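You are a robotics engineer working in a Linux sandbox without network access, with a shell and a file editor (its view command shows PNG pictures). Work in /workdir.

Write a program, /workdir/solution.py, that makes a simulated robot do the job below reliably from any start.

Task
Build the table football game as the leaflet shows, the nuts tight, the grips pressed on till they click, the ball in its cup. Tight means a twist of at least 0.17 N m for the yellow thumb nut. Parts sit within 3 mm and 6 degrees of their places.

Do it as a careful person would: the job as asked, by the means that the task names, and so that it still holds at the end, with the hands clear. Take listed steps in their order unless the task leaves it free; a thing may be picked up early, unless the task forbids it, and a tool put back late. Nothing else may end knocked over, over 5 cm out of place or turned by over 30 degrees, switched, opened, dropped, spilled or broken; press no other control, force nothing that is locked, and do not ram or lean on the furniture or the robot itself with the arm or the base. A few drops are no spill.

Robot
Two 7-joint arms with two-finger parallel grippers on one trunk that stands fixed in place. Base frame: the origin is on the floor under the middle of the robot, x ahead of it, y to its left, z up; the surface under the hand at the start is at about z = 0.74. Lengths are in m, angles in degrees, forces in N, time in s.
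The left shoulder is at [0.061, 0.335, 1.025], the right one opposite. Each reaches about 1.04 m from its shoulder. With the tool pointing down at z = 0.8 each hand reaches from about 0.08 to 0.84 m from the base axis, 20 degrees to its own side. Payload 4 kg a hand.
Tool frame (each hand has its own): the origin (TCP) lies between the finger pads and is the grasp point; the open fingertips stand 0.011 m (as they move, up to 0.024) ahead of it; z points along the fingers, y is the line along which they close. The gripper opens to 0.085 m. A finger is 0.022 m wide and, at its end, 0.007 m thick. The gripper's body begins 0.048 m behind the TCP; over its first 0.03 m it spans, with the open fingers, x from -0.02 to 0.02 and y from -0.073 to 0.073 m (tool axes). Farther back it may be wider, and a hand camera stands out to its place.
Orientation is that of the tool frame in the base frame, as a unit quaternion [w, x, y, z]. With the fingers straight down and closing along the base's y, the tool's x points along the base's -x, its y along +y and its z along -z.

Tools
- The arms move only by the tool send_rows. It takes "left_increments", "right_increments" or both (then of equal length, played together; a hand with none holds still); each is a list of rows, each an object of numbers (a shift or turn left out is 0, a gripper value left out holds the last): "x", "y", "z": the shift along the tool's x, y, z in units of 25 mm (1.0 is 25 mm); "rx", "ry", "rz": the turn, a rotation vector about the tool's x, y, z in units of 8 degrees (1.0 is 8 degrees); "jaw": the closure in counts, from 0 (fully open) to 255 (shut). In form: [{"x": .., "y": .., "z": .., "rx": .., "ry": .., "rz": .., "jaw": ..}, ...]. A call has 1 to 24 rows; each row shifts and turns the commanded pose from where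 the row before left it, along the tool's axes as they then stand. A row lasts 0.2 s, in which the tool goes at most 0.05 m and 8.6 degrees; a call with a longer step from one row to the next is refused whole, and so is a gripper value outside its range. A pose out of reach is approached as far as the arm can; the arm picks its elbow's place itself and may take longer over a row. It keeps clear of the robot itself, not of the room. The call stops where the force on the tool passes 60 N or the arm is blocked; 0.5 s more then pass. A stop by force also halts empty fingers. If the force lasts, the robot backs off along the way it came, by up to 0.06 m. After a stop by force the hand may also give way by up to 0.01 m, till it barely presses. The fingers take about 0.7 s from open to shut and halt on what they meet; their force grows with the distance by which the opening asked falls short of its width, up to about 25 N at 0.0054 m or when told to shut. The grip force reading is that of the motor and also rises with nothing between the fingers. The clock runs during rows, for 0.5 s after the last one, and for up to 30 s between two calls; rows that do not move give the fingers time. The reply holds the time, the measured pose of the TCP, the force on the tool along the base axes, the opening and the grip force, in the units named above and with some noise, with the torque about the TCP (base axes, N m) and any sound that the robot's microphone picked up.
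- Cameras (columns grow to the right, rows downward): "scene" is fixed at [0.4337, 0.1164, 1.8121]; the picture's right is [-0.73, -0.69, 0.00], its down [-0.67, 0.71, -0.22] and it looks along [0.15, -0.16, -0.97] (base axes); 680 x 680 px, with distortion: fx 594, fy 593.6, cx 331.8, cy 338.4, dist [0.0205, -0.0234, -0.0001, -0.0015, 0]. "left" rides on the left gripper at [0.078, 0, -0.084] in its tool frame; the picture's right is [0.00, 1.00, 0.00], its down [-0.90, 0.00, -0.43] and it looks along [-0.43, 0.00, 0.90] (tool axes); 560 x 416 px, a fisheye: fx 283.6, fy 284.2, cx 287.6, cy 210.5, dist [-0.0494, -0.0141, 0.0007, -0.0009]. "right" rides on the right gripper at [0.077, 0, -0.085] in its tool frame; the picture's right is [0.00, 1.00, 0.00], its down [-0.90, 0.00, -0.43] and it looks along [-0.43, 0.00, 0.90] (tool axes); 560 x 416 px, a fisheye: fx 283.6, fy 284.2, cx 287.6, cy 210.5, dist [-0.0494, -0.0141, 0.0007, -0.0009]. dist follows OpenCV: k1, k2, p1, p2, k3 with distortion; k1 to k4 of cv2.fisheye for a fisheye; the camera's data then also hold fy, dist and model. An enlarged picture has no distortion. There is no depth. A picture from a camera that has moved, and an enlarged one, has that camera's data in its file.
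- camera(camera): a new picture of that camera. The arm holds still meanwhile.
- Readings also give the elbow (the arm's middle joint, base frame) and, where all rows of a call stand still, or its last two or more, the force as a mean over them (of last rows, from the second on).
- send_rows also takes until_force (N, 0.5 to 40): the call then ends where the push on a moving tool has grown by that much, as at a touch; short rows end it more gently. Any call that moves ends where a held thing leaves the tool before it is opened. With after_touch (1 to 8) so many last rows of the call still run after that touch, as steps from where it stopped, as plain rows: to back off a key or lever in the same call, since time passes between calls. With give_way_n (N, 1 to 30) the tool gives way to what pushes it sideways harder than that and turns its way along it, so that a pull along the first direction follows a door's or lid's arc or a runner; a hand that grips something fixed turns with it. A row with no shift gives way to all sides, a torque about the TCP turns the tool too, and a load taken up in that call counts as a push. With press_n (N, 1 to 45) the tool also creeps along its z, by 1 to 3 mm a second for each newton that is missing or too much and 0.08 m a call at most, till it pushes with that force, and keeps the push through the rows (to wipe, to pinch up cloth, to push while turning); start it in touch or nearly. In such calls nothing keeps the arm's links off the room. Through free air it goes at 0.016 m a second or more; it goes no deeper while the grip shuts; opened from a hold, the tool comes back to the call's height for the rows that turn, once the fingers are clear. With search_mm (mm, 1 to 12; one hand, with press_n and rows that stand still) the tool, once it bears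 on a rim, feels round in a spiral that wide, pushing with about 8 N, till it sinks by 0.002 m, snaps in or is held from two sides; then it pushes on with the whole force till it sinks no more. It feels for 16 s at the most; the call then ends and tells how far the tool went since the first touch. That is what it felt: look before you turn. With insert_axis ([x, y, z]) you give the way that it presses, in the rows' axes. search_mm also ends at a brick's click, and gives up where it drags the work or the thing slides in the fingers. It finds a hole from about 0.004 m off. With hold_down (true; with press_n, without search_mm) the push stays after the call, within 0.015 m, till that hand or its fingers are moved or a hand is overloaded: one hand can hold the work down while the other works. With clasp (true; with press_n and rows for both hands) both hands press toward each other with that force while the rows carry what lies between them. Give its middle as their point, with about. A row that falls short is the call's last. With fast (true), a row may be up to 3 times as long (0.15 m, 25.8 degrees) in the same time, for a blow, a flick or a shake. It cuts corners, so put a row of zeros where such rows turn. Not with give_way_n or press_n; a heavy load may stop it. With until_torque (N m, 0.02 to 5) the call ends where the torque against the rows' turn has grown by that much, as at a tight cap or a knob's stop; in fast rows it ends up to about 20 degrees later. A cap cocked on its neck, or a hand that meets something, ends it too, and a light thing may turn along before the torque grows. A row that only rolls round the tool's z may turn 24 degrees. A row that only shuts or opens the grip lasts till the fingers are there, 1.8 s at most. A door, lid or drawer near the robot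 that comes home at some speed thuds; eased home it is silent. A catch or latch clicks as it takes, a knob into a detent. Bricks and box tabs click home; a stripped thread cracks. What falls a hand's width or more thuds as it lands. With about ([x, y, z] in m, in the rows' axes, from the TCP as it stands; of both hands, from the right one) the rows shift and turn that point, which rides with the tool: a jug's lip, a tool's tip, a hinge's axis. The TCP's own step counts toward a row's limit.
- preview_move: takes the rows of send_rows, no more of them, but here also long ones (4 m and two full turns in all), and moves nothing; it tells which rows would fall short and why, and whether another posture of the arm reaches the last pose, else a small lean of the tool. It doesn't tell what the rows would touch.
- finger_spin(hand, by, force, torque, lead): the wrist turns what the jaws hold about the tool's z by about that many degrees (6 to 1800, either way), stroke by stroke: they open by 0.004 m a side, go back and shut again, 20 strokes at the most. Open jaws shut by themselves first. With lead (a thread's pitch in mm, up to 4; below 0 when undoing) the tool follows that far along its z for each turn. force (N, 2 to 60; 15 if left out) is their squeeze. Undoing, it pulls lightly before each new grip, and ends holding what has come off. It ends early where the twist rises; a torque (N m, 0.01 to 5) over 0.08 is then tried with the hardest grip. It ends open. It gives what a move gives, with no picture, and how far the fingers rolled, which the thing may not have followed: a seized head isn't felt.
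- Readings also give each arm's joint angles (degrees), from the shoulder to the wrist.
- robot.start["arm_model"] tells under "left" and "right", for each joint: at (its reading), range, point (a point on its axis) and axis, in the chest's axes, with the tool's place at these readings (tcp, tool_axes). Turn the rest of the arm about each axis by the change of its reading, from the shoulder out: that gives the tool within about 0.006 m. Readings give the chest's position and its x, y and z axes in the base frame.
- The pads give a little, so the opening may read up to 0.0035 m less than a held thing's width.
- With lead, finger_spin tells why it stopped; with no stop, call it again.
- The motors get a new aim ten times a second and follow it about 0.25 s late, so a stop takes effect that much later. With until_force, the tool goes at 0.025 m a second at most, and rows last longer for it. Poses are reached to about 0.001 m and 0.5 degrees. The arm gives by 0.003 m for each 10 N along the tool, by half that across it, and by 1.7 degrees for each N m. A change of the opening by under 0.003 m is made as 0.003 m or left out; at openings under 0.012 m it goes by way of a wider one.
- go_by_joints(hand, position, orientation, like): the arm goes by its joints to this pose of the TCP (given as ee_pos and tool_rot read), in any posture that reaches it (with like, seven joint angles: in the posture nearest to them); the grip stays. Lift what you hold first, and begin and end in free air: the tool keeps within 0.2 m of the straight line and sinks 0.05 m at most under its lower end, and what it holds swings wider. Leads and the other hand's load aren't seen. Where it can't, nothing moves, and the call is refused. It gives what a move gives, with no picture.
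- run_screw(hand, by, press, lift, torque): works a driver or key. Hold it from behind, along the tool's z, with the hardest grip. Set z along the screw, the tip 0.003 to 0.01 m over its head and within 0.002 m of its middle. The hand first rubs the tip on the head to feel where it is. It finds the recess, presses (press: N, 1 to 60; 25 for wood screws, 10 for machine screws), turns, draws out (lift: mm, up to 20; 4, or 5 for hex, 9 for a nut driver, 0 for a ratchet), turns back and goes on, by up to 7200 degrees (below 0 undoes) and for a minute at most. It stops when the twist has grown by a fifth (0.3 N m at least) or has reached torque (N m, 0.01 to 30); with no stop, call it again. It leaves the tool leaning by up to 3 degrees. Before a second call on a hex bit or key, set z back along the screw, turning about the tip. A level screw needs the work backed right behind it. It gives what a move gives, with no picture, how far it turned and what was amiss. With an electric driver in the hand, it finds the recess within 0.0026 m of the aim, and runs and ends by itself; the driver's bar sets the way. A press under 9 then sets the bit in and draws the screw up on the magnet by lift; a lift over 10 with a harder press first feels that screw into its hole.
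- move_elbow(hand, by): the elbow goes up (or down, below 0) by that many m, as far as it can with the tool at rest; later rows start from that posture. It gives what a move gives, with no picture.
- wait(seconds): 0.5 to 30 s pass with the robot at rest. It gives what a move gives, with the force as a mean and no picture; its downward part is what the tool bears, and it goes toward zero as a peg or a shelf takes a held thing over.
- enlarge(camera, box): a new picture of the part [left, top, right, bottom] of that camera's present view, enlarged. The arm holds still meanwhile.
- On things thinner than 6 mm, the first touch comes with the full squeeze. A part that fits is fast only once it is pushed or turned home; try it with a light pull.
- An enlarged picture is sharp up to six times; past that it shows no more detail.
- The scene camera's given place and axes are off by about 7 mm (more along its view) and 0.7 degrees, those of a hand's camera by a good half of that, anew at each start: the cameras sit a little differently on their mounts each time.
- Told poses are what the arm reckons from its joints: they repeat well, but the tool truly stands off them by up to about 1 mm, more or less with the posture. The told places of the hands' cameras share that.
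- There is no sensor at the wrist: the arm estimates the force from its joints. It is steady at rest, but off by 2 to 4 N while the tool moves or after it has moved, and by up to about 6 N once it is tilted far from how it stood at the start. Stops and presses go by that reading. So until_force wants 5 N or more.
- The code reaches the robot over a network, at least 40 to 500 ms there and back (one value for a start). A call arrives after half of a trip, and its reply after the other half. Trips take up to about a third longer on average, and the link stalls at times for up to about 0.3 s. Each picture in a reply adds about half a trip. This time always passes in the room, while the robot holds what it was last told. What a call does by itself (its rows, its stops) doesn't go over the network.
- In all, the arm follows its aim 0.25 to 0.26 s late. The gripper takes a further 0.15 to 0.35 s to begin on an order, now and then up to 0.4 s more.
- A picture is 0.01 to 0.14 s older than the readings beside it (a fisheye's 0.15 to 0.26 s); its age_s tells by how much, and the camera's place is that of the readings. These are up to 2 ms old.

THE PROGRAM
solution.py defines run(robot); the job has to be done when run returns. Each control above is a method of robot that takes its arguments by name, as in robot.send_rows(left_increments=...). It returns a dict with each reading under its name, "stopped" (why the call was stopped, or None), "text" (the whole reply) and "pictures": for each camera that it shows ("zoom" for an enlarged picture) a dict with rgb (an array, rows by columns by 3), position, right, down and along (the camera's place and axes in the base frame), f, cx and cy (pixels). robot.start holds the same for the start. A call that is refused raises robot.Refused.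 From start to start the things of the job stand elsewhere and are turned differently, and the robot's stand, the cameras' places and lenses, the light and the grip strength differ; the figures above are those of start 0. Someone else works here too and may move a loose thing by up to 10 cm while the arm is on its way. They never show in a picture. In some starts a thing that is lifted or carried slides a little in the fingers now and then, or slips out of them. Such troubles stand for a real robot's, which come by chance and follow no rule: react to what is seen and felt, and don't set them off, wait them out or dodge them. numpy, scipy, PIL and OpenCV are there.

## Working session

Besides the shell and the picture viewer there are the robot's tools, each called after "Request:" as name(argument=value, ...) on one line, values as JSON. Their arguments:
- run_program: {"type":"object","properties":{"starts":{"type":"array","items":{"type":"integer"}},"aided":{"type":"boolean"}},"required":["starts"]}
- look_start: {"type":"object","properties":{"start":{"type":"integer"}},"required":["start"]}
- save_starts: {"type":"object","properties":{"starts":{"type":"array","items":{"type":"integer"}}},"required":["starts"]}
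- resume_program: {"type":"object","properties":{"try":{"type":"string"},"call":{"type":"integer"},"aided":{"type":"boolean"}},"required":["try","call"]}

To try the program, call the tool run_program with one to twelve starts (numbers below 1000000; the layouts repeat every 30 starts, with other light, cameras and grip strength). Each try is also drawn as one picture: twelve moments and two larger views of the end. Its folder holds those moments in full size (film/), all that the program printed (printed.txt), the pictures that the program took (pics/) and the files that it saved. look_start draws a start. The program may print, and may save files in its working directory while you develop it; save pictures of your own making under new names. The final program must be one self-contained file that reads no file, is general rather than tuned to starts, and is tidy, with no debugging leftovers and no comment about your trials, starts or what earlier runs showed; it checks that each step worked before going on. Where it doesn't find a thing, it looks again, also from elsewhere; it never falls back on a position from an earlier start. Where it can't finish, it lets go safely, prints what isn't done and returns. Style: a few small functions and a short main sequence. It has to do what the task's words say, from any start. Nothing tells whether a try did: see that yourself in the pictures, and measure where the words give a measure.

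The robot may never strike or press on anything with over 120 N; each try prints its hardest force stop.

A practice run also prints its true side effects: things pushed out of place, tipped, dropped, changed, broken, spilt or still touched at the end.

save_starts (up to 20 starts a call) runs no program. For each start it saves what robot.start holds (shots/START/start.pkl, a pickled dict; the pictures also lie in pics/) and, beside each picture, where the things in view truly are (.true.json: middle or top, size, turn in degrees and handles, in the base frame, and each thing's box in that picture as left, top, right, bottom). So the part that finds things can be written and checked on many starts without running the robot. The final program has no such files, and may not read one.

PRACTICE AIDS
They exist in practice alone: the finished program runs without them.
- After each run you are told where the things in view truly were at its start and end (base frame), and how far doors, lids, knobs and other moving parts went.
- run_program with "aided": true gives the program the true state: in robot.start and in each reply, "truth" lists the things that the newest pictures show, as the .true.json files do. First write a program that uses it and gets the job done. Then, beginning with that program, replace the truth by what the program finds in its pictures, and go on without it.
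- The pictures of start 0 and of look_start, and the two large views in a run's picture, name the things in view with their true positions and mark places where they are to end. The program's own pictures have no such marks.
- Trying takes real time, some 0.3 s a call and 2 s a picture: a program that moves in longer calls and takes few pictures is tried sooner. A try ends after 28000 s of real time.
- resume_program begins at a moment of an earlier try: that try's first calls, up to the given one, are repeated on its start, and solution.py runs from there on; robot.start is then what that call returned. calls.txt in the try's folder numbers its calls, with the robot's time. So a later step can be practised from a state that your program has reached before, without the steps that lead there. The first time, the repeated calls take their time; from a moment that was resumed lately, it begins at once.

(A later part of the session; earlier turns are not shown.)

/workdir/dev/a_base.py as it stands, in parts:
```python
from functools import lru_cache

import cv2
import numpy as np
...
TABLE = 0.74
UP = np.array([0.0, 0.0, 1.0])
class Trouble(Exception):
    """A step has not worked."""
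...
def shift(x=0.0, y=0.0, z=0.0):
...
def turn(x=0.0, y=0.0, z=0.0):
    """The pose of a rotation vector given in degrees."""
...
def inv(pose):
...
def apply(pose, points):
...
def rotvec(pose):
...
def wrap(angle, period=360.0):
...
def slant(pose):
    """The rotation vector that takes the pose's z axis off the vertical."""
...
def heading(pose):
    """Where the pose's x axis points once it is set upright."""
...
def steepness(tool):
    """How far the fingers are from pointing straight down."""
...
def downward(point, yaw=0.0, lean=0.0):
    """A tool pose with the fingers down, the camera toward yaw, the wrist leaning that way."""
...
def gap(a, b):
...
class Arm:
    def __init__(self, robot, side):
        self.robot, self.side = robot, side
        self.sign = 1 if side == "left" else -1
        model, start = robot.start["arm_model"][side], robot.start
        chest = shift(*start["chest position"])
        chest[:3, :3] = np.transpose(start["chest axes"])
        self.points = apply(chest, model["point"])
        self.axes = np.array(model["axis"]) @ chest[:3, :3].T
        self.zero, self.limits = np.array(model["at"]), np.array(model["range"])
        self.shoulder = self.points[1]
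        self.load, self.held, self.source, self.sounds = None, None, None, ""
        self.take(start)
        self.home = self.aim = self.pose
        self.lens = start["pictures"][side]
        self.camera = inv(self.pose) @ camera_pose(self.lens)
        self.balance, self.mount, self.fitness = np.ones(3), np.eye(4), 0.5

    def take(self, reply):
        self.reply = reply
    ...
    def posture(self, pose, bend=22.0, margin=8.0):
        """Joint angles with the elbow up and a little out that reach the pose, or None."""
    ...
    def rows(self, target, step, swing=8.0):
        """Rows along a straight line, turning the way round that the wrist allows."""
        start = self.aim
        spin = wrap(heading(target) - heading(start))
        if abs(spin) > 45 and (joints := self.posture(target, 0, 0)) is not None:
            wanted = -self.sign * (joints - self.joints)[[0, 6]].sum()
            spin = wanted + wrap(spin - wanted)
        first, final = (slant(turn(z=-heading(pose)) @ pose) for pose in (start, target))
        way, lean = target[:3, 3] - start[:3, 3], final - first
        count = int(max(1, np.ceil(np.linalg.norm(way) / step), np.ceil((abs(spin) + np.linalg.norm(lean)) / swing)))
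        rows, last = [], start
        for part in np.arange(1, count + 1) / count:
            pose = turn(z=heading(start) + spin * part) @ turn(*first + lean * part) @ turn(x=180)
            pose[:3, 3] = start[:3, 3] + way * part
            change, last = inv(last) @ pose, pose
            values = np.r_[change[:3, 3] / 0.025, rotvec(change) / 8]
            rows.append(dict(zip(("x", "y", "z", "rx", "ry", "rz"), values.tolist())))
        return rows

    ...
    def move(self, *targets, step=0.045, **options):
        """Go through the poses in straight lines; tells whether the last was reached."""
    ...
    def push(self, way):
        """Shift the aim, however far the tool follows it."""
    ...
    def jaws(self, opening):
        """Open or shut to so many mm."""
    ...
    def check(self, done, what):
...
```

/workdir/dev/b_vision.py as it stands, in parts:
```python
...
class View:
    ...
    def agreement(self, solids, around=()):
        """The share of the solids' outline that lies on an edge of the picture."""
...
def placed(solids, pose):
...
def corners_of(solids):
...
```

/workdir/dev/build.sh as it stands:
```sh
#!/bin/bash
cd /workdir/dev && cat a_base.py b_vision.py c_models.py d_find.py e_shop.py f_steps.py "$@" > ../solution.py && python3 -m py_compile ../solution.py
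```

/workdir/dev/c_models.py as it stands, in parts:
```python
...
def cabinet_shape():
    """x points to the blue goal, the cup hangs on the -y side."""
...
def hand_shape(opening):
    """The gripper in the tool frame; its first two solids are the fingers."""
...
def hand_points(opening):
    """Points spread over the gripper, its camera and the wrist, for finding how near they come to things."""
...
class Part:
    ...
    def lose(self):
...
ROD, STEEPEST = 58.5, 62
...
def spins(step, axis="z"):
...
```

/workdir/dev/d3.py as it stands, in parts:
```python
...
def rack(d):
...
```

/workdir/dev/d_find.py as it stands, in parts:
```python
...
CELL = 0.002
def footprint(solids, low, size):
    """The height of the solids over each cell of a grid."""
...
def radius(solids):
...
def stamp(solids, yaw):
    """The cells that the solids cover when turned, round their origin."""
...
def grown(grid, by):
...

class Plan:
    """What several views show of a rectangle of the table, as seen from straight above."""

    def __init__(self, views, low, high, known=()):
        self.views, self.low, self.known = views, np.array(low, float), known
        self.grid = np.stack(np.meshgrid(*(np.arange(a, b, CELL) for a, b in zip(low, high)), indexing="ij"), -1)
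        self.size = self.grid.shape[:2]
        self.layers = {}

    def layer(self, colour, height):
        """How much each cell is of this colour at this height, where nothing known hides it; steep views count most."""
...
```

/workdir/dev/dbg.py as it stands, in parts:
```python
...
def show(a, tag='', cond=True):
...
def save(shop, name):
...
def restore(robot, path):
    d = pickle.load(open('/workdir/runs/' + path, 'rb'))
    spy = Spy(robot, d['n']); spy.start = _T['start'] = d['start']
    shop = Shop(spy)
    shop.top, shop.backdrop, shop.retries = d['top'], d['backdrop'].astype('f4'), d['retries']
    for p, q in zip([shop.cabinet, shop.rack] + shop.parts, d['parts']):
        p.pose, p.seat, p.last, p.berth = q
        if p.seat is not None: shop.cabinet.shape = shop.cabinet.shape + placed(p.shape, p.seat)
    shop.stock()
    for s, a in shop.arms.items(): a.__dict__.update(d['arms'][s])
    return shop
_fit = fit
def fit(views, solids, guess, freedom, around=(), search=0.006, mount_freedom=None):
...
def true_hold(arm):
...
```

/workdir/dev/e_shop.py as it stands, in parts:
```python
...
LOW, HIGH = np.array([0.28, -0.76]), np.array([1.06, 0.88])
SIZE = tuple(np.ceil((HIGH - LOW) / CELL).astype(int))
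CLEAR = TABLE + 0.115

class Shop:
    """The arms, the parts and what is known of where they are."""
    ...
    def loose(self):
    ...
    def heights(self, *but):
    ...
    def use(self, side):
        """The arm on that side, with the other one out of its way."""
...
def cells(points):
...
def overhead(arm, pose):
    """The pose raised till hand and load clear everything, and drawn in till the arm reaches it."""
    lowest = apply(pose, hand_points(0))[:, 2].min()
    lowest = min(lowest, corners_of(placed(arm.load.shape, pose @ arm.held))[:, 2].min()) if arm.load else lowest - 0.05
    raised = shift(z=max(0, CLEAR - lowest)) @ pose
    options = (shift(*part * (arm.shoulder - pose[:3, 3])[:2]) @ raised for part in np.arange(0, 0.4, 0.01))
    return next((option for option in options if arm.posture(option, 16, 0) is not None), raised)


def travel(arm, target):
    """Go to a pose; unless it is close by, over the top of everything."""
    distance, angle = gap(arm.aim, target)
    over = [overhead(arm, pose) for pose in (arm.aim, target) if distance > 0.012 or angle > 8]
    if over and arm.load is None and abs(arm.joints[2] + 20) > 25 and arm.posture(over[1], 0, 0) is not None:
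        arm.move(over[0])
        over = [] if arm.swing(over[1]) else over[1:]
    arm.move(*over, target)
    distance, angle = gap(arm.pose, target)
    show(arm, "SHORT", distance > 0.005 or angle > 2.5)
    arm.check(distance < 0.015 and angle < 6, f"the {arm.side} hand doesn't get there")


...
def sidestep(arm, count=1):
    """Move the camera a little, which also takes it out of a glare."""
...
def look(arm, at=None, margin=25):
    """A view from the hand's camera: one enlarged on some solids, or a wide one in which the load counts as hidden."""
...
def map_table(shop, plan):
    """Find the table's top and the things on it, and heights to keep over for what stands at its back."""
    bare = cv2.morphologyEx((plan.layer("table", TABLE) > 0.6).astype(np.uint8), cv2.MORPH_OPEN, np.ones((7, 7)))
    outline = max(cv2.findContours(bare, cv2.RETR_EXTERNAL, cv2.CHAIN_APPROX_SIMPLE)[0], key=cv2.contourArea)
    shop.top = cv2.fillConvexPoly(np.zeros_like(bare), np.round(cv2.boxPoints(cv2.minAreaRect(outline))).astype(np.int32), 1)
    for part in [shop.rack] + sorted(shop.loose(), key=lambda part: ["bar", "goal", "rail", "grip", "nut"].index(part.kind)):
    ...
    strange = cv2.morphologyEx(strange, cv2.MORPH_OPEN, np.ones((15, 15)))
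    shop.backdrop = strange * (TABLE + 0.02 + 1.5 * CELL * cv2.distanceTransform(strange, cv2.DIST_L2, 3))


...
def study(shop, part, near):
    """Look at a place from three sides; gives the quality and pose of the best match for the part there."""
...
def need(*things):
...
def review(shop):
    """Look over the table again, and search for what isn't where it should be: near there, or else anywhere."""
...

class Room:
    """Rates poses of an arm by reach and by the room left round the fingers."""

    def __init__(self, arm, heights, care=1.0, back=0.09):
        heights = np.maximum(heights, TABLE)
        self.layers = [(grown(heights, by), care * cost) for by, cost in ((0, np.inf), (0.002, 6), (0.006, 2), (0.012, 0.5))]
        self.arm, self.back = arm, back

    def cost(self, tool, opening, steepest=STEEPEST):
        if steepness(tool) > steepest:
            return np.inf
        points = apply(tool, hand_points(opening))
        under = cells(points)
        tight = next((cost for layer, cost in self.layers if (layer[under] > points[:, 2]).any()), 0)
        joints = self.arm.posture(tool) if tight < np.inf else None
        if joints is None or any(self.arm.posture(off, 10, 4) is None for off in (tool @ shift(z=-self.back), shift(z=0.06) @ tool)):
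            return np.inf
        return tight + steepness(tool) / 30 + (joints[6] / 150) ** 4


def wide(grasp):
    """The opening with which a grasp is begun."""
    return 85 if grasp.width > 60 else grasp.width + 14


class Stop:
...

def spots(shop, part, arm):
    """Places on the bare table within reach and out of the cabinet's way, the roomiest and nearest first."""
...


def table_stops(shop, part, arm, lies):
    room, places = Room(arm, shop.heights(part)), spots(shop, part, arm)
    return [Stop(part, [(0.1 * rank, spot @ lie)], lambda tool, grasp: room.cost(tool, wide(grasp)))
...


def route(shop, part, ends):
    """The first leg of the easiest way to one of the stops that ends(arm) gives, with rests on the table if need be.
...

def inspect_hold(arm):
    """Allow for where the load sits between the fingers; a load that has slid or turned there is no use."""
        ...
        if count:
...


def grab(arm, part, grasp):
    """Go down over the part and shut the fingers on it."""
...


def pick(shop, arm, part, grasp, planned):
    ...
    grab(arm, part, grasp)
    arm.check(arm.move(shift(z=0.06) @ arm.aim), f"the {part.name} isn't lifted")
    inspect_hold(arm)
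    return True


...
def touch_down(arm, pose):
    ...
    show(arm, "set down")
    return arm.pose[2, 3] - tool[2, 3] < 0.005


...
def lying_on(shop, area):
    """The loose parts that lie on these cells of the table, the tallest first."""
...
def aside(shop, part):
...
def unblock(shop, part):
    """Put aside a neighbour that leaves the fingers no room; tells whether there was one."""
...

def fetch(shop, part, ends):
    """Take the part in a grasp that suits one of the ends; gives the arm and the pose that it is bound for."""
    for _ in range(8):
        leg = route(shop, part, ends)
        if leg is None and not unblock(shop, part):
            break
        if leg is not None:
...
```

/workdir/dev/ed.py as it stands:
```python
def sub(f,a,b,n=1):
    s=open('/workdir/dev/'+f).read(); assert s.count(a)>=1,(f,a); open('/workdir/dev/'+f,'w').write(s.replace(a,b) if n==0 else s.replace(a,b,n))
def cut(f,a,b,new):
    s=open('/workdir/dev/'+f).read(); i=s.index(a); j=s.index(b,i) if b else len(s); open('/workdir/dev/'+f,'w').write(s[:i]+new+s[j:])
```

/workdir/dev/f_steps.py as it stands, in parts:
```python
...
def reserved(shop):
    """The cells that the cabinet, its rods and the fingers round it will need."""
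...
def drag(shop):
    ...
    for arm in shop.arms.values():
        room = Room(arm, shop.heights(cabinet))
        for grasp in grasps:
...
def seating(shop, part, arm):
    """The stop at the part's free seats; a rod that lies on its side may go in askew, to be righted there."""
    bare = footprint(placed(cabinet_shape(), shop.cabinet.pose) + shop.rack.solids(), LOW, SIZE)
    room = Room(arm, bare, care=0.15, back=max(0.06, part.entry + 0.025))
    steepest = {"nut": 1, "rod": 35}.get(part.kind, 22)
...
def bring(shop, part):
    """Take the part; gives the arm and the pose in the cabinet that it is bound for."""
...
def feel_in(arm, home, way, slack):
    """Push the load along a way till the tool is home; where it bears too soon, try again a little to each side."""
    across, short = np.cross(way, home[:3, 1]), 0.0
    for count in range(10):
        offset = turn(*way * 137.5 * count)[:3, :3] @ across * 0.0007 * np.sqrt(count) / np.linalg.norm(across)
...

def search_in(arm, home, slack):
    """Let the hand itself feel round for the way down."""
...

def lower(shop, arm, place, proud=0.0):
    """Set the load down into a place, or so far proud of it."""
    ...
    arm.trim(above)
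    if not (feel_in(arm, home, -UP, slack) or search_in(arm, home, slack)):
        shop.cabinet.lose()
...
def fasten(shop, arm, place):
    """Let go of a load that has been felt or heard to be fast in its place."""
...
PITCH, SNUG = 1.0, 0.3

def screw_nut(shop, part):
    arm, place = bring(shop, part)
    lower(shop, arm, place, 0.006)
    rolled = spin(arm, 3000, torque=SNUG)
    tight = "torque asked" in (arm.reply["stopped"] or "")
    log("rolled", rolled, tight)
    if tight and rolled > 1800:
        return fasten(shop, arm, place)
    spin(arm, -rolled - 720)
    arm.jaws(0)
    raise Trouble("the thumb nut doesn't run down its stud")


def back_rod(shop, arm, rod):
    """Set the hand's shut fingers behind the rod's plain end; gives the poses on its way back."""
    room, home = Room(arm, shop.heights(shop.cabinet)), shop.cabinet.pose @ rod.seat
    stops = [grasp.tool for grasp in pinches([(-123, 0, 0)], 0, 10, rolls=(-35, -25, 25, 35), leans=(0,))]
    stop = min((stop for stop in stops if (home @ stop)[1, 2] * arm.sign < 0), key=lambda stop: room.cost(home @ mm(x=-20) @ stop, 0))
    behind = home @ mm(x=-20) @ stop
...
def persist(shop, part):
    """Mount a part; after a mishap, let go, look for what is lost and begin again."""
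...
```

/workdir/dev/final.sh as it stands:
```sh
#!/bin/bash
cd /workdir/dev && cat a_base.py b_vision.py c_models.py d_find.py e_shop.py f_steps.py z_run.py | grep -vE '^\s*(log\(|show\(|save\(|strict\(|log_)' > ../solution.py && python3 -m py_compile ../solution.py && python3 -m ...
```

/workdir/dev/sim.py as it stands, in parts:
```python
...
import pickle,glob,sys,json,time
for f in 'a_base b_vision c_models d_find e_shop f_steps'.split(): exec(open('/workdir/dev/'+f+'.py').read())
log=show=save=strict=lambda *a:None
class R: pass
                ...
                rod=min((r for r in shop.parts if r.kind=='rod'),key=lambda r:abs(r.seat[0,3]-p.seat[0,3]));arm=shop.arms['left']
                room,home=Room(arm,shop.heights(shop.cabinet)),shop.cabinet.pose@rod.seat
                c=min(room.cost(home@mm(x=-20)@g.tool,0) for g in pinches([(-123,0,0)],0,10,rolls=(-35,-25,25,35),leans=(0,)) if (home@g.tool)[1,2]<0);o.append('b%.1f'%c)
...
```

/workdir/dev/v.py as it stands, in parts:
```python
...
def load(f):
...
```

```bash
cd /workdir/dev; cat > /tmp/e.py <<'EOF'
import sys; sys.path.insert(0,'/workdir/dev')
from ed import *
# ---- arm
sub('a_base.py','''        self.balance, self.mount, self.fitness = np.ones(3), np.eye(4), 0.5
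''','''        self.balance, self.mount, self.fitness = np.ones(3), np.eye(4), 0.5
        self.skews, self.barred = [np.zeros(3)], []
''')
sub('a_base.py','''        """Rows along a straight line, turning the way round that the wrist allows."""
''','''        """Rows along a straight line, turning the way round that the wrist allows; a long load is kept level."""
''')
sub('a_base.py','''        first, final = (slant(turn(z=-heading(pose)) @ pose) for pose in (start, target))
''','''        level = self.load is not None and radius(self.load.shape) > 0.1
        first, final = (slant(turn(z=-level * heading(pose)) @ pose) for pose in (start, target))
''')
sub('a_base.py','''            pose = turn(z=heading(start) + spin * part) @ turn(*first + lean * part) @ turn(x=180)
''','''            yaw, tilt = turn(z=heading(start) + spin * part), turn(*first + lean * part)
            pose = (yaw @ tilt if level else tilt @ yaw) @ turn(x=180)
''')
sub('e_shop.py','''    lowest = min(lowest, corners_of(placed(arm.load.shape, pose @ arm.held))[:, 2].min()) if arm.load else lowest - 0.05
    raised = shift(z=max(0, CLEAR - lowest)) @ pose
    options = (shift(*part * (arm.shoulder - pose[:3, 3])[:2]) @ raised for part in np.arange(0, 0.4, 0.01))
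    return next((option for option in options if arm.posture(option, 16, 0) is not None), raised)''',
'''    if arm.load:
        lowest = min(lowest, corners_of(placed(arm.load.shape, pose @ arm.held))[:, 2].min())
    raised = shift(z=max(0, CLEAR - lowest + (steepness(pose) / 2500 if arm.load else 0.05))) @ pose
    options = (shift(*part * (arm.shoulder - pose[:3, 3])[:2]) @ raised for part in np.arange(0, 0.4, 0.01))
    return next((option for option in options if arm.posture(option, 16, 2) is not None), raised)''')
sub('e_shop.py','''    arm.check(distance < 0.015 and angle < 6, f"the {arm.side} hand doesn't get there")
''','''    if distance > 0.015 or angle > 6:
        arm.barred.append(target)
        raise Trouble(f"the {arm.side} hand doesn't get there")
''')
cut('e_shop.py','class Room:','def wide(','''class Room:
    """Rates poses of an arm by reach and by the room left round the fingers, which may reach under the rods."""

    def __init__(self, arm, shop, solids, care=1.0, back=0.09):
        low = [solid for solid in solids if solid[1][:, 2].min() < UNDER]
        maps = [np.maximum(np.maximum(footprint(some, LOW, SIZE), shop.backdrop), TABLE) for some in (low, solids)]
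        self.layers = [(np.dstack([grown(heights, by) for heights in maps]), care * cost)
                       for by, cost in ((0, np.inf), (0.002, 6), (0.006, 2), (0.012, 0.5))]
        self.arm, self.back = arm, back

    def cost(self, tool, opening, steepest=STEEPEST):
        if steepness(tool) > steepest:
            return np.inf
        points = apply(tool, hand_points(opening))
        under = cells(points) + ((points[:, 2] > UNDER) * 1,)
        cost = next((cost for layer, cost in self.layers if (layer[under] > points[:, 2]).any()), 0) + steepness(tool) / 30
        for pose, bend, margin in ((tool, 22, 8), (tool @ shift(z=-self.back), 10, 4), (shift(z=0.06) @ tool, 10, 4)):
            barred = any(np.less(gap(pose, other), (0.03, 20)).all() for other in self.arm.barred)
            if cost == np.inf or barred or (joints := self.arm.posture(pose, bend, margin)) is None:
                return np.inf
            cost += ((joints[6] / 150) ** 4 + (joints[5] / 110) ** 12 + (15 / joints[3]) ** 2) / 3
        return cost


''')
sub('e_shop.py','CLEAR = TABLE + 0.115','CLEAR, UNDER = TABLE + 0.115, TABLE + 0.04')
sub('e_shop.py','Room(arm, shop.heights(part))','Room(arm, shop, shop.solids(part))',0)
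sub('f_steps.py','Room(arm, shop.heights(cabinet))','Room(arm, shop, shop.solids(cabinet))',0)
sub('f_steps.py','Room(arm, shop.heights(shop.cabinet))','Room(arm, shop, shop.solids(shop.cabinet))',0)
sub('sim.py','Room(arm,shop.heights(shop.cabinet))','Room(arm,shop,shop.solids(shop.cabinet))',0)
sub('f_steps.py','''    bare = footprint(placed(cabinet_shape(), shop.cabinet.pose) + shop.rack.solids(), LOW, SIZE)
    room = Room(arm, bare, care''','''    bare = placed(cabinet_shape(), shop.cabinet.pose) + shop.rack.solids()
    room = Room(arm, shop, bare, care''')
# ---- hold
cut('e_shop.py','def inspect_hold(arm):','def grab(','''def sight_load(arm):
    """How well the load is seen in the fingers and how it has moved there; it is taken to have slid only if that is plain."""
    shape, seen = placed(arm.load.shape, arm.held), arm.pose @ shift(*np.median(arm.skews, 0))
    view = look(arm, placed(shape, arm.pose), 35)
    poses = [fit([view], shape, seen, freedom, search=0.005)[0] for freedom in ([2, 0.5] + [0.01] * 4, [4, 0.5, 3, 0.01, 4, 0.01])]
    shifted, slid = ((view.agreement(placed(shape, pose)), inv(seen) @ pose) for pose in poses)
    log("hold", arm.load.name, view.agreement(placed(shape, seen)), shifted[0], slid[0], shifted[1][:3, 3] * 1000, slid[1][:3, 3] * 1000, rotvec(slid[1])[1], true_hold(arm), np.median(arm.skews, 0) * 1000)
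    plain = slid[0] > shifted[0] + 0.1 and (abs(slid[1][2, 3]) > 0.0018 or abs(rotvec(slid[1])[1]) > 2.5)
    return slid if plain else shifted


def inspect_hold(arm, fresh=False):
    """Allow for where the load sits in the fingers. An offset that fresh grasps keep showing is the camera's own skew."""
    if arm.load.kind == "ball":
        return
    quality, change = sight_load(arm)
    if quality < 0.35:
        sidestep(arm)
        quality, change = sight_load(arm)
    distance, angle = gap(np.eye(4), change)
    if fresh and angle < 0.5:
        skew = np.median(arm.skews, 0)
        arm.skews.append(skew + change[:3, 3])
        change = shift(*skew - np.median(arm.skews, 0)) @ change
    if quality > 0.3:
        arm.held = change @ arm.held
    if quality <= 0.3 or distance > 0.005 or angle > 5:
        raise Trouble(f"the {arm.load.name} has slid in the fingers")


''')
sub('e_shop.py','''    arm.check(arm.move(shift(z=0.06) @ arm.aim), f"the {part.name} isn't lifted")
    inspect_hold(arm)''','''    arm.check(arm.move(shift(z=0.06) @ arm.aim), f"the {part.name} isn't lifted")
    inspect_hold(arm, fresh=True)''')
sub('e_shop.py','return arm.pose[2, 3] - tool[2, 3] < 0.005','return arm.pose[2, 3] - tool[2, 3] < 0.005 + 0.04 * radius(arm.load.shape)')
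# ---- sliding out
sub('e_shop.py','''def fetch(shop, part, ends):''','''def over(shop, part, above):
    """The cells where other things reach higher than the part's foot: those clear above it, or the rest."""
    foot, top = np.percentile(corners_of(part.solids())[:, 2], [0, 100])
    solids = [(colour, corners) for colour, corners in shop.solids(part)
              if corners[:, 2].max() > foot + 0.003 and (corners[:, 2].min() > top) == above]
    return footprint(solids, LOW, SIZE) > 0


def way_out(shop, part):
    """The shift along the ground that brings the part most into the open and into reach, or None."""
    walls, own = over(shop, part, False) | (shop.top == 0), np.argwhere(footprint(part.solids(), LOW, SIZE))
    room = np.minimum(cv2.distanceTransform(1 - np.uint8(walls | over(shop, part, True)), cv2.DIST_L2, 3) * CELL, 0.045)

    def rate(way):
        under = cells(LOW + own * CELL + way[:2])
        far = min(np.linalg.norm((part.pose[:3, 3] + way - arm.shoulder)[:2]) for arm in shop.arms.values())
        return walls[under].sum(), room[under].min() - 0.1 * np.linalg.norm(way) - 0.5 * max(0, far - 0.68)

    (touching, score), best = rate(np.zeros(3)), None
    for spin in spins(15):
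        for way in np.arange(0.008, 0.1, 0.004)[:, None] * spin[:3, 0]:
            hits, value = rate(way)
            if hits > touching:
                break
            if value > score + 0.001:
                score, best = value, way
    return best


def slide_out(shop, part):
    """Press on a part that the fingers can't get round and slide it into the open; tells whether there was a way."""
    corners, way = corners_of(part.solids()), way_out(shop, part)
    if way is None or corners[:, 2].min() > TABLE + 0.016:
        return False
    point = np.r_[(corners.min(0) + corners.max(0))[:2] / 2 - 0.003 * way[:2] / np.linalg.norm(way), corners[:, 2].max()]
    options, bearing = [], np.degrees(np.arctan2(way[1], way[0]))
    for arm in shop.arms.values():
        room = Room(arm, shop, shop.solids(part))
        for aslant, lean, yaw in product(range(0, 360, 45), (0, 15, 25, 35), range(0, 360, 90)):
            tool = turn(z=bearing + aslant) @ turn(y=lean) @ downward([0, 0, 0], yaw)
            tips = apply(tool, corners_of(hand_shape(0)[:2]))
            tool = shift(*point - tips[tips[:, 2] < tips[:, 2].min() + 0.0003].mean(0)) @ tool
            options.append((room.cost(tool, 0) + room.cost(shift(*way) @ tool, 0) + aslant / 1e4, arm, tool))
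    cost, arm, tool = min(options, key=lambda option: option[0])
    log("slide", part.name, way * 1000, cost, arm.side, tool)
    if cost == np.inf:
        return False
    shop.use(arm.side).jaws(0)
    travel(arm, tool @ shift(z=-0.07))
    part.lose()
    arm.move(tool @ shift(z=0.004), until_force=5)
    show(arm, "pressed")
    arm.push(-0.002 * UP)
    show(arm, "pressed")
    arm.move(shift(*way) @ arm.aim, step=0.004, until_force=25)
    show(arm, "slid")
    arm.move(arm.aim @ shift(z=-0.07))
    part.pose = study(shop, part, shift(*way) @ part.last)[1]
    log("slid to", part.last, part.pose)
    need(part)
    return True


def fetch(shop, part, ends):''')
sub('e_shop.py','''        leg = route(shop, part, ends)
        if leg is None and not unblock(shop, part):
''','''        covered = (over(shop, part, True) * footprint(part.solids(), LOW, SIZE)).any()
        leg = None if covered else route(shop, part, ends)
        if leg is None and not (unblock(shop, part) or slide_out(shop, part)):
''')
sub('a_base.py','from functools import lru_cache\n','from functools import lru_cache\nfrom itertools import product\n')
# ---- feeling
sub('f_steps.py','for count in range(10):','for count in range(26):')
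cut('f_steps.py','def search_in(','def lower(','')
sub('f_steps.py','if not (feel_in(arm, home, -UP, slack) or search_in(arm, home, slack)):','if not feel_in(arm, home, -UP, slack):')
cut('f_steps.py','def screw_nut(','def back_rod','''def screw_nut(shop, part):
    arm, place = bring(shop, part)
    lower(shop, arm, place, 0.006)
    arm.check(arm.reply["stopped"], "the thumb nut misses its stud")
    rolled = spin(arm, 3000, torque=SNUG)
    ending = arm.reply["stopped"] or ""
    log("rolled", rolled, ending)
    if "torque asked" in ending and rolled > 1800:
        return fasten(shop, arm, place)
    if "nothing" in ending:
        part.last, arm.load = arm.pose @ arm.held, None
    else:
        spin(arm, -rolled - 720)
        arm.jaws(0)
    raise Trouble("the thumb nut doesn't run down its stud")


''')
sub('f_steps.py','''    arm.check(arm.reply["stopped"], "the thumb nut misses its stud")
''','''    if not arm.reply["stopped"]:
        raise Trouble("the thumb nut misses its stud")
''')
EOF
python3 /tmp/e.py; ./build.sh dbg.py x4.py; python3 -c "
import pickle;s=pickle.load(open('/workdir/shots/0/start.pkl','rb'));print(s['arm_model']['left']['range'])"
(python3 sim.py 0 1 2 3 4 5 6 7 8 9 10 11 12 13 14 > s1.txt 2>&1 &) ; timeout 570 python3 sim.py 15 16 17 18 19 20 21 22 23 24 25 26 27 28 29 > s2.txt 2>&1; sleep 5; cat s1.txt s2.txt | sed 's/clr:[a-z]*0\/0\(w61\)\? //g; s/ b[0-9.]*//g' | cut -c1-200
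```

```text
[[-175.0, 175.0], [-126.0, 126.0], [-175.0, 175.0], [2.0, 145.0], [-175.0, 175.0], [-117.0, 117.0], [-175.0, 175.0]]
0 20s | y-87 goal30/30w61>0/0w61 nut15/15>0/0 nut15/15>0/0 grip15/15 grip15/15
1 28s | y-87 goal30/30w61>0/0w61 nut15/15>0/0 grip15/15 grip15/15
2 20s | y-93 nut15/15>0/0 grip15/15
3 25s clr:goal0/0w74 | y-93 nut15/15>0/0 nut15/15>0/0
4 31s clr:rail30/30 clr:grip15/15 | y-87 goal15/15w42 nut15/15>0/0 nut15/15>0/0 grip15/15
5 27s clr:goal0/0w42 | y-87 goal15/15w42 nut15/15>0/0 nut15/15>0/0 grip15/15 grip15/15
6 25s clr:goal0/0w42 | y-93 nut15/15>0/0 nut15/15>0/0 grip15/15
7 26s | y-93 grip15/15
8 17s | y-87 goal30/30w61>0/0w61 grip15/15ar15/15
9 26s clr:goal0/0w42 | y93 nut15/15>0/0 nut15/15>0/0 grip15/15
10 25s | y-93 nut15/15>0/0 nut15/15>0/0 grip15/15
11 23s clr:goal0/0w42 clr:bar15/15 | y-93 goal15/15w42
12 28s clr:goal0/0w42 | y-87 goal15/15w42 nut15/15>0/0 grip15/15
13 21s clr:goal0/0w74 clr:goal0/0w42 | y93 nut15/15>0/0 grip15/15
14 26s clr:goal0/0w74 clr:goal0/0w42 | y-93 nut15/15>0/0 nut15/15>0/0 grip15/15
15 26s clr:goal0/0w74 | y-93 nut15/15>0/0 nut15/15>0/0
16 24s | y-87 goal30/30w42>0/0w61 nut15/15>0/0 grip15/15 grip15/15
17 22s clr:goal0/0w42 | y93 nut15/15>0/0 grip15/15 grip15/15ar21/21
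18 27s | y87 goal15/15w74>0/0w61 nut15/15>0/0 grip15/15
19 26s clr:goal0/0w74 | y-93 goal30/30w42>0/0w61 nut15/15>0/0
20 27s clr:rail!0/0 | y-87 goal15/15w61 rail!0/0 grip15/15 grip15/15
21 26s | y93 goal15/15w42 nut15/15>0/0 grip15/15
22 16s | y-93 goal15/15w42 grip15/15
23 34s | y-93 goal30/30w74>0/0w61 nut15/15>0/0 nut15/15>0/0 nut15/15>0/0
24 31s clr:goal0/0w74 clr:rail30/30 | y93 goal15/15w61 nut15/15>0/0 grip15/15>0/0 grip15/15
25 22s | y-87 goal30/30w42>0/0w61 grip15/15
26 33s | y-93 goal0/0w42 nut15/15>0/0 grip15/15 grip15/15
27 25s clr:goal0/0w42 | y-93 nut15/15>0/0 nut15/15>0/0
28 23s clr:goal0/0w74 clr:nut15/15 clr:grip15/15 | y-87 nut15/15>0/0 grip15/15
29 22s clr:goal0/0w74 | y-87 nut15/15>0/0 grip15/15
```

```bash
cd /workdir/dev; python3 - <<'EOF'
import sys; sys.path.insert(0,'/workdir/dev')
from ed import *
sub('dbg.py',"    for s, a in shop.arms.items(): a.__dict__.update(d['arms'][s])\n","    for s, a in shop.arms.items():\n        a.__dict__.update(d['arms'][s]); a.take(robot.start); a.aim = a.pose\n")
EOF
cat > x6.py <<'EOF'
MAXT=3
def run(robot):
    shop=restore(robot,'024_start102/state_survey.pkl')
    review(shop)
    for i,p in enumerate(shop.parts[:2]):
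        if not persist(shop,p): return
        save(shop,str(i))
EOF
./build.sh dbg.py x6.py
```

```text
(no output)
```

Request:
resume_program(try="024_start102", call=310, aided=true)

```text
start 102: the program ran to its end; ended at 1782 s after 302 calls; force stops 0; side effects: none; picture: runs/025_start102/film.png
truly, at the start (base frame, m): football cabinet middle [0.717, 0.118, 0.784], turned -86.0 degrees; red defence rod middle [0.714, 0.384, 0.783], turned -90.0 degrees; blue attack rod middle [0.736, 0.344, 0.783], turned 90.0 degrees; red attack rod middle [0.714, 0.476, 0.783], turned -90.0 degrees; blue defence rod middle [0.736, 0.436, 0.783], turned 90.0 degrees; red goal middle [0.716, -0.129, 0.766], turned 90.0 degrees; red score bar middle [0.51, -0.135, 0.757], turned 3.0 degrees; top rail middle [0.506, 0.092, 0.746], turned -84.0 degrees; blue goal middle [0.854, -0.188, 0.766], turned 84.0 degrees; blue score bar middle [0.557, -0.115, 0.757], turned 176.0 degrees; top rail middle [0.567, 0.123, 0.746], turned -88.0 degrees; small ball middle [0.623, 0.41, 0.795], turned -90.0 degrees; red rod grip middle [0.727, -0.195, 0.749], turned -69.0 degrees; blue rod grip middle [0.717, -0.256, 0.749], turned 110.0 degrees; red rod grip middle [0.634, -0.238, 0.749], turned -120.0 degrees; blue rod grip middle [0.56, -0.268, 0.749], turned 85.0 degrees
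truly, at the end (base frame, m): football cabinet middle [0.717, 0.118, 0.784], turned -86.0 degrees; red defence rod middle [0.714, 0.384, 0.783], turned -90.0 degrees; blue attack rod middle [0.736, 0.344, 0.783], turned 90.0 degrees; red attack rod middle [0.714, 0.476, 0.783], turned -90.0 degrees; blue defence rod middle [0.736, 0.436, 0.783], turned 90.0 degrees; red goal middle [0.543, -0.35, 0.766], turned 90.0 degrees; red score bar middle [0.554, -0.456, 0.757], turned -132.0 degrees; top rail middle [0.53, 0.494, 0.746], turned -84.0 degrees; blue goal middle [0.854, -0.188, 0.766], turned 84.0 degrees; blue score bar middle [0.71, -0.441, 0.757], turned 132.0 degrees; top rail middle [0.551, 0.141, 0.746], turned -76.0 degrees; small ball middle [0.623, 0.41, 0.795], turned -90.0 degrees; red rod grip middle [0.533, -0.537, 0.749], turned -69.0 degrees; blue rod grip middle [0.717, -0.256, 0.749], turned 110.0 degrees; red rod grip middle [0.655, -0.53, 0.749], turned -120.0 degrees; blue rod grip middle [0.639, -0.363, 0.749], turned 86.0 degrees
red goal: no way is found to move the top rail
red goal: no way is found to move the top rail
red goal: no way is found to move the top rail
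red goal: no way is found to move the top rail
```

```bash
cd /workdir/runs; grep -v "locate\|review" 025_start102/log.txt | cut -c1-170 | head -24;  grep "review" 025_start102/log.txt | head -16 | cut -d' ' -f4- | tr '\n' ';'; cd ../dev; python3 w.py 025_start102 3 380 $(ls ../runs/025_start102/v | sort -n | sed 's/.pkl//' | sed -n '2,4p;12,14p')
```

```text
#197 t1339 slide top rail [-57.96 -15.53   0.  ] 2.206 left [603.4 162.8 776.7 y-75.0 s25.0]
#203 t1360 pressed l [604.3 162.7 775.3 y-74.8 s24.9] off [0. 0. 0.] F [-0.7  0.   2.8] T [-0.29, -0.25, 0.04] o 0 26.8 J [ 16  46 -14 102  67  28  -9] stopped in row 2 (
#204 t1362 pressed l [604.5 162.6 775.3 y-74.8 s25.0] off [ 0.2 -0.1  2. ] F [-1.9  0.3  5.5] T [-0.25, -0.28, 0.05] o 0 26.6 J [ 17  46 -14 102  67  28 -10] None
#205 t1366 slid l [547.6 147.9 775.4 y-74.8 s25.2] off [0.6 0.4 1. ] F [1.7 0.  4.2] T [-0.11, 0.01, 0.1] o 0 27 J [ 24  43  -9 112  73  25 -23] None
#215 t1390 slid to [604.2 163.0 740.0 y99.1] [547.4 148.7 740.0 y103.4]
#215 t1390 slide top rail [ 2.07 -7.73  0.  ] 0.06382 left [546.7 151.6 776.0 y-30.0]
#218 t1408 pressed l [546.5 151.4 776.1 y-30.1 s0.2] off [0. 0. 0.] F [ 0.  -0.3  2.9] T [-0.29, 0.06, 0.12] o 0 21.6 J [ 10  48 -18  90  19  45  -5] stopped in row 2 (le
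#219 t1409 pressed l [546.8 151.2 776.1 y-30.1 s0.2] off [ 0.3 -0.2  2. ] F [-0.7  0.   5.8] T [-0.29, 0.08, 0.1] o 0 24.3 J [ 10  48 -18  90  19  45  -5] None
#220 t1411 slid l [549.3 144.4 775.6 y-30.0 s0.3] off [0.4 0.4 0.7] F [-0.3  2.4  4.1] T [-0.53, 0.08, 0.01] o 0 25.1 J [ 10  48 -18  89  19  46  -6] None
#230 t1435 slid to [547.4 148.7 740.0 y103.4] [549.7 141.5 740.0 y103.5]
#230 t1435 TROUBLE no way is found to move the top rail
#267 t1542 TROUBLE no way is found to move the top rail
#307 t1661 TROUBLE no way is found to move the top rail
#349 t1781 TROUBLE no way is found to move the top rail
cabinet 0.5387;rack 0.4519;red goal 0;blue goal 0.845;top rail 0;top rail 0;thumb nut 0.7016;thumb nut 0.6986;thumb nut 0.7471;thumb nut 0.6637;red grip 0;red grip 0;blue grip 0.8515;blue grip 0;red score bar 0;blue score bar 0;
```

View /workdir/dev/v.png

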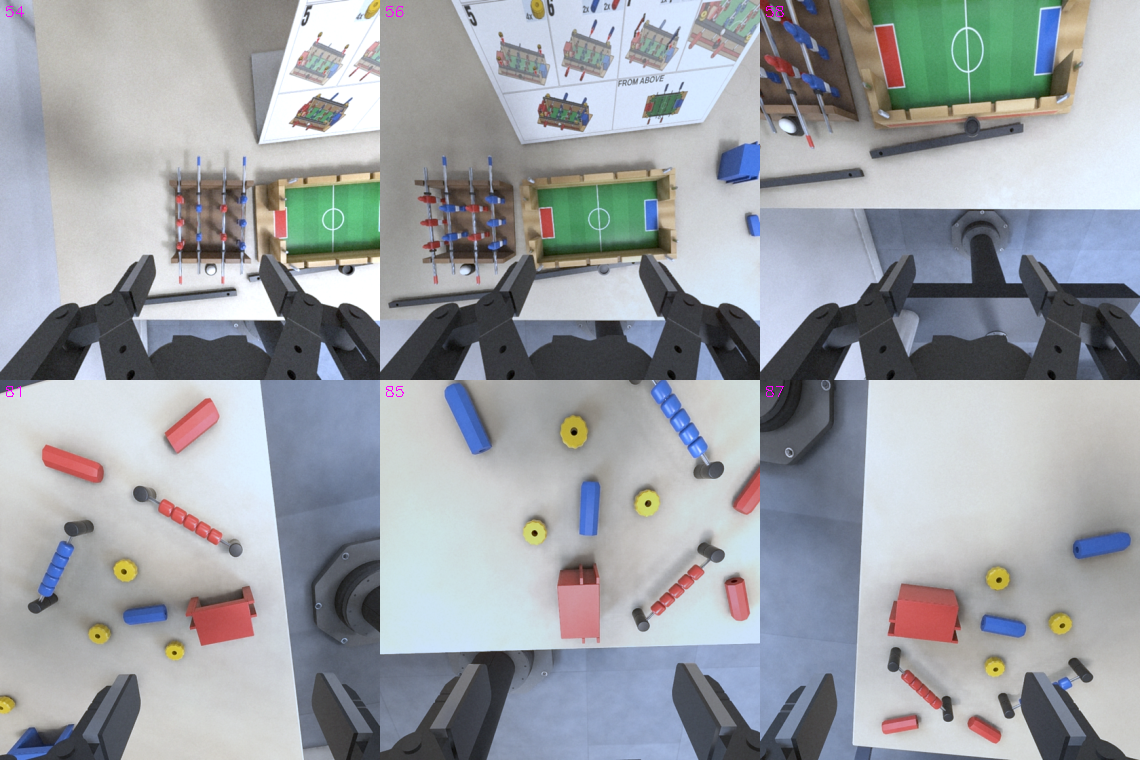

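```bash
cd /workdir/dev; cat > /tmp/e.py <<'EOF'
import sys; sys.path.insert(0,'/workdir/dev')
from ed import *
cut('e_shop.py','def spots(','def table_stops','''def clearance(free):
    return cv2.distanceTransform(np.uint8(free), cv2.DIST_L2, 3) * CELL


def spots(shop, part, arm):
    """Places on the bare table within reach and out of the cabinet's way, the roomiest and nearest first."""
    inside, bare = clearance(shop.top), clearance(shop.heights(part) == 0)
    room = np.minimum(np.minimum(bare, inside + 0.012), np.minimum(clearance(1 - reserved(shop)) + 0.012, 0.04))
    room[(inside < 0.014) | (reserved(shop) > 0)] = 0
    grid = np.moveaxis(np.indices(SIZE), 0, -1) * CELL + LOW
    near = (np.linalg.norm(grid - arm.shoulder[:2], axis=2) < 0.67) * (grid[..., 1] * arm.sign > -0.05) * (np.abs(grid[..., 1]) < 0.6)
    distance, found = np.linalg.norm(grid - part.pose[:2, 3], axis=2), []
    lying = np.degrees(np.arctan2(part.pose[1, 0], part.pose[0, 0]))
    for yaw in np.arange(0, 180, 15) if part.kind == "rail" else lying + np.arange(0, 360, 45):
        around = cv2.erode(room, stamp(placed(part.shape, part.lies[0]), yaw))
        score = np.where(near & (around > 0.012), around - 0.04 * distance - 2e-5 * abs(wrap(yaw - lying, 360 / len(part.twists))), -np.inf)
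        cell = np.unravel_index(score.argmax(), SIZE)
        if np.isfinite(score[cell]):
            found.append((score[cell], shift(*grid[cell], TABLE) @ turn(z=yaw)))
    return [spot for _, spot in sorted(found, key=lambda spot: -spot[0])][:8]


''')
sub('e_shop.py',"wrap(yaw - lying, 360 / len(part.twists))","wrap(yaw - lying, 180 if part.kind == \"rail\" else 360)")
sub('e_shop.py',"cv2.distanceTransform(1 - np.uint8(walls | over(shop, part, True)), cv2.DIST_L2, 3) * CELL","clearance(~(walls | over(shop, part, True)))")
sub('e_shop.py',"1.5 * CELL * cv2.distanceTransform(strange, cv2.DIST_L2, 3)","1.5 * clearance(strange)")
s=open('/workdir/dev/e_shop.py').read()
c='''def clearance(free):
    return cv2.distanceTransform(np.uint8(free), cv2.DIST_L2, 3) * CELL


'''
open('/workdir/dev/e_shop.py','w').write(s.replace(c,''))
sub('d_find.py','class Plan:',c.replace('(free):\n','(free):\n    """How far each cell is from the nearest that isn\'t free."""\n')+'class Plan:')
EOF
python3 /tmp/e.py; cat > sim3.py <<'EOF'
# clear_way with things moved at random, using the real top/backdrop of earlier runs: sim3.py RUN...
import sys
A=sys.argv[1:];sys.argv=sys.argv[:1]
exec(open('/workdir/dev/sim.py').read())
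def load(run):
    d=pickle.load(open('/workdir/runs/%s/state_survey.pkl'%run,'rb'));r=R();r.start=d['start'];shop=Shop(r)
    shop.top,shop.backdrop=d['top'],d['backdrop'].astype('f4')
    for p,q in zip([shop.cabinet,shop.rack]+shop.parts,d['parts']): p.pose=q[0]
    return shop
def fetch_sim(shop,p,ends,tag):
    for _ in range(8):
        covered=(over(shop,p,True)*footprint(p.solids(),LOW,SIZE)).any()
        leg=None if covered else route(shop,p,ends)
        if leg:
            p.pose=leg[3]
            if leg[4]: return True
            tag.append('>');continue
        for o in lying_on(shop,grown(footprint(p.solids(),LOW,SIZE),.03)):
            if o is not p and route(shop,o,aside(shop,o)): tag.append('U');fetch_sim(shop,o,aside(shop,o),tag);break
        else:
            w=way_out(shop,p)
            if w is None: break
            tag.append('S');p.pose=shift(*w)@p.pose
    tag.append(' FAIL %s %s'%(p.name,p.pose[:2,3].round(2)));return False
if __name__=='__main__':
  for run in A:
    out=[]
    for k in range(4):
        shop=load(run);rng=np.random.default_rng(k);tag=[]
        for p in [shop.parts[6],shop.parts[7]]+list(rng.choice(shop.loose(),2)):
            for _ in range(50):
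                P=shift(*rng.uniform(-.06,.06,2))@p.pose@turn(z=rng.uniform(-15,15));fp=footprint(placed(p.shape,P),LOW,SIZE)
                if not (grown(shop.heights(p),.004)*fp).any() and shop.top[fp>0].all(): p.pose=P;break
        for p in lying_on(shop,reserved(shop)): fetch_sim(shop,p,aside(shop,p),tag)
        out.append(''.join(tag) or '.')
    print(run,out,flush=True)
EOF
(timeout 560 python3 sim3.py 024_start102 023_start76 024_start64 024_start103 023_start80 > s1.txt 2>&1 &); timeout 560 python3 sim3.py 024_start66 023_start78 024_start100 023_start84 024_start105; sleep 20; cat s1.txt
```

```text
024_start66 ['.', 'S', '.', '.']
023_start78 ['U', 'S', 'S', 'S FAIL top rail [0.45 0.02]S']
024_start100 ['.', '.', '.', '.']
023_start84 ['.', 'S', '.', '.']
024_start105 ['S', '.', '.', '.']
024_start102 ['S', 'S', 'S', '.']
023_start76 ['.', '.', '.', '.']
024_start64 ['.', '.', 'S', '.']
024_start103 ['.', '.', '.', 'S FAIL top rail [0.44 0.09]S']
```

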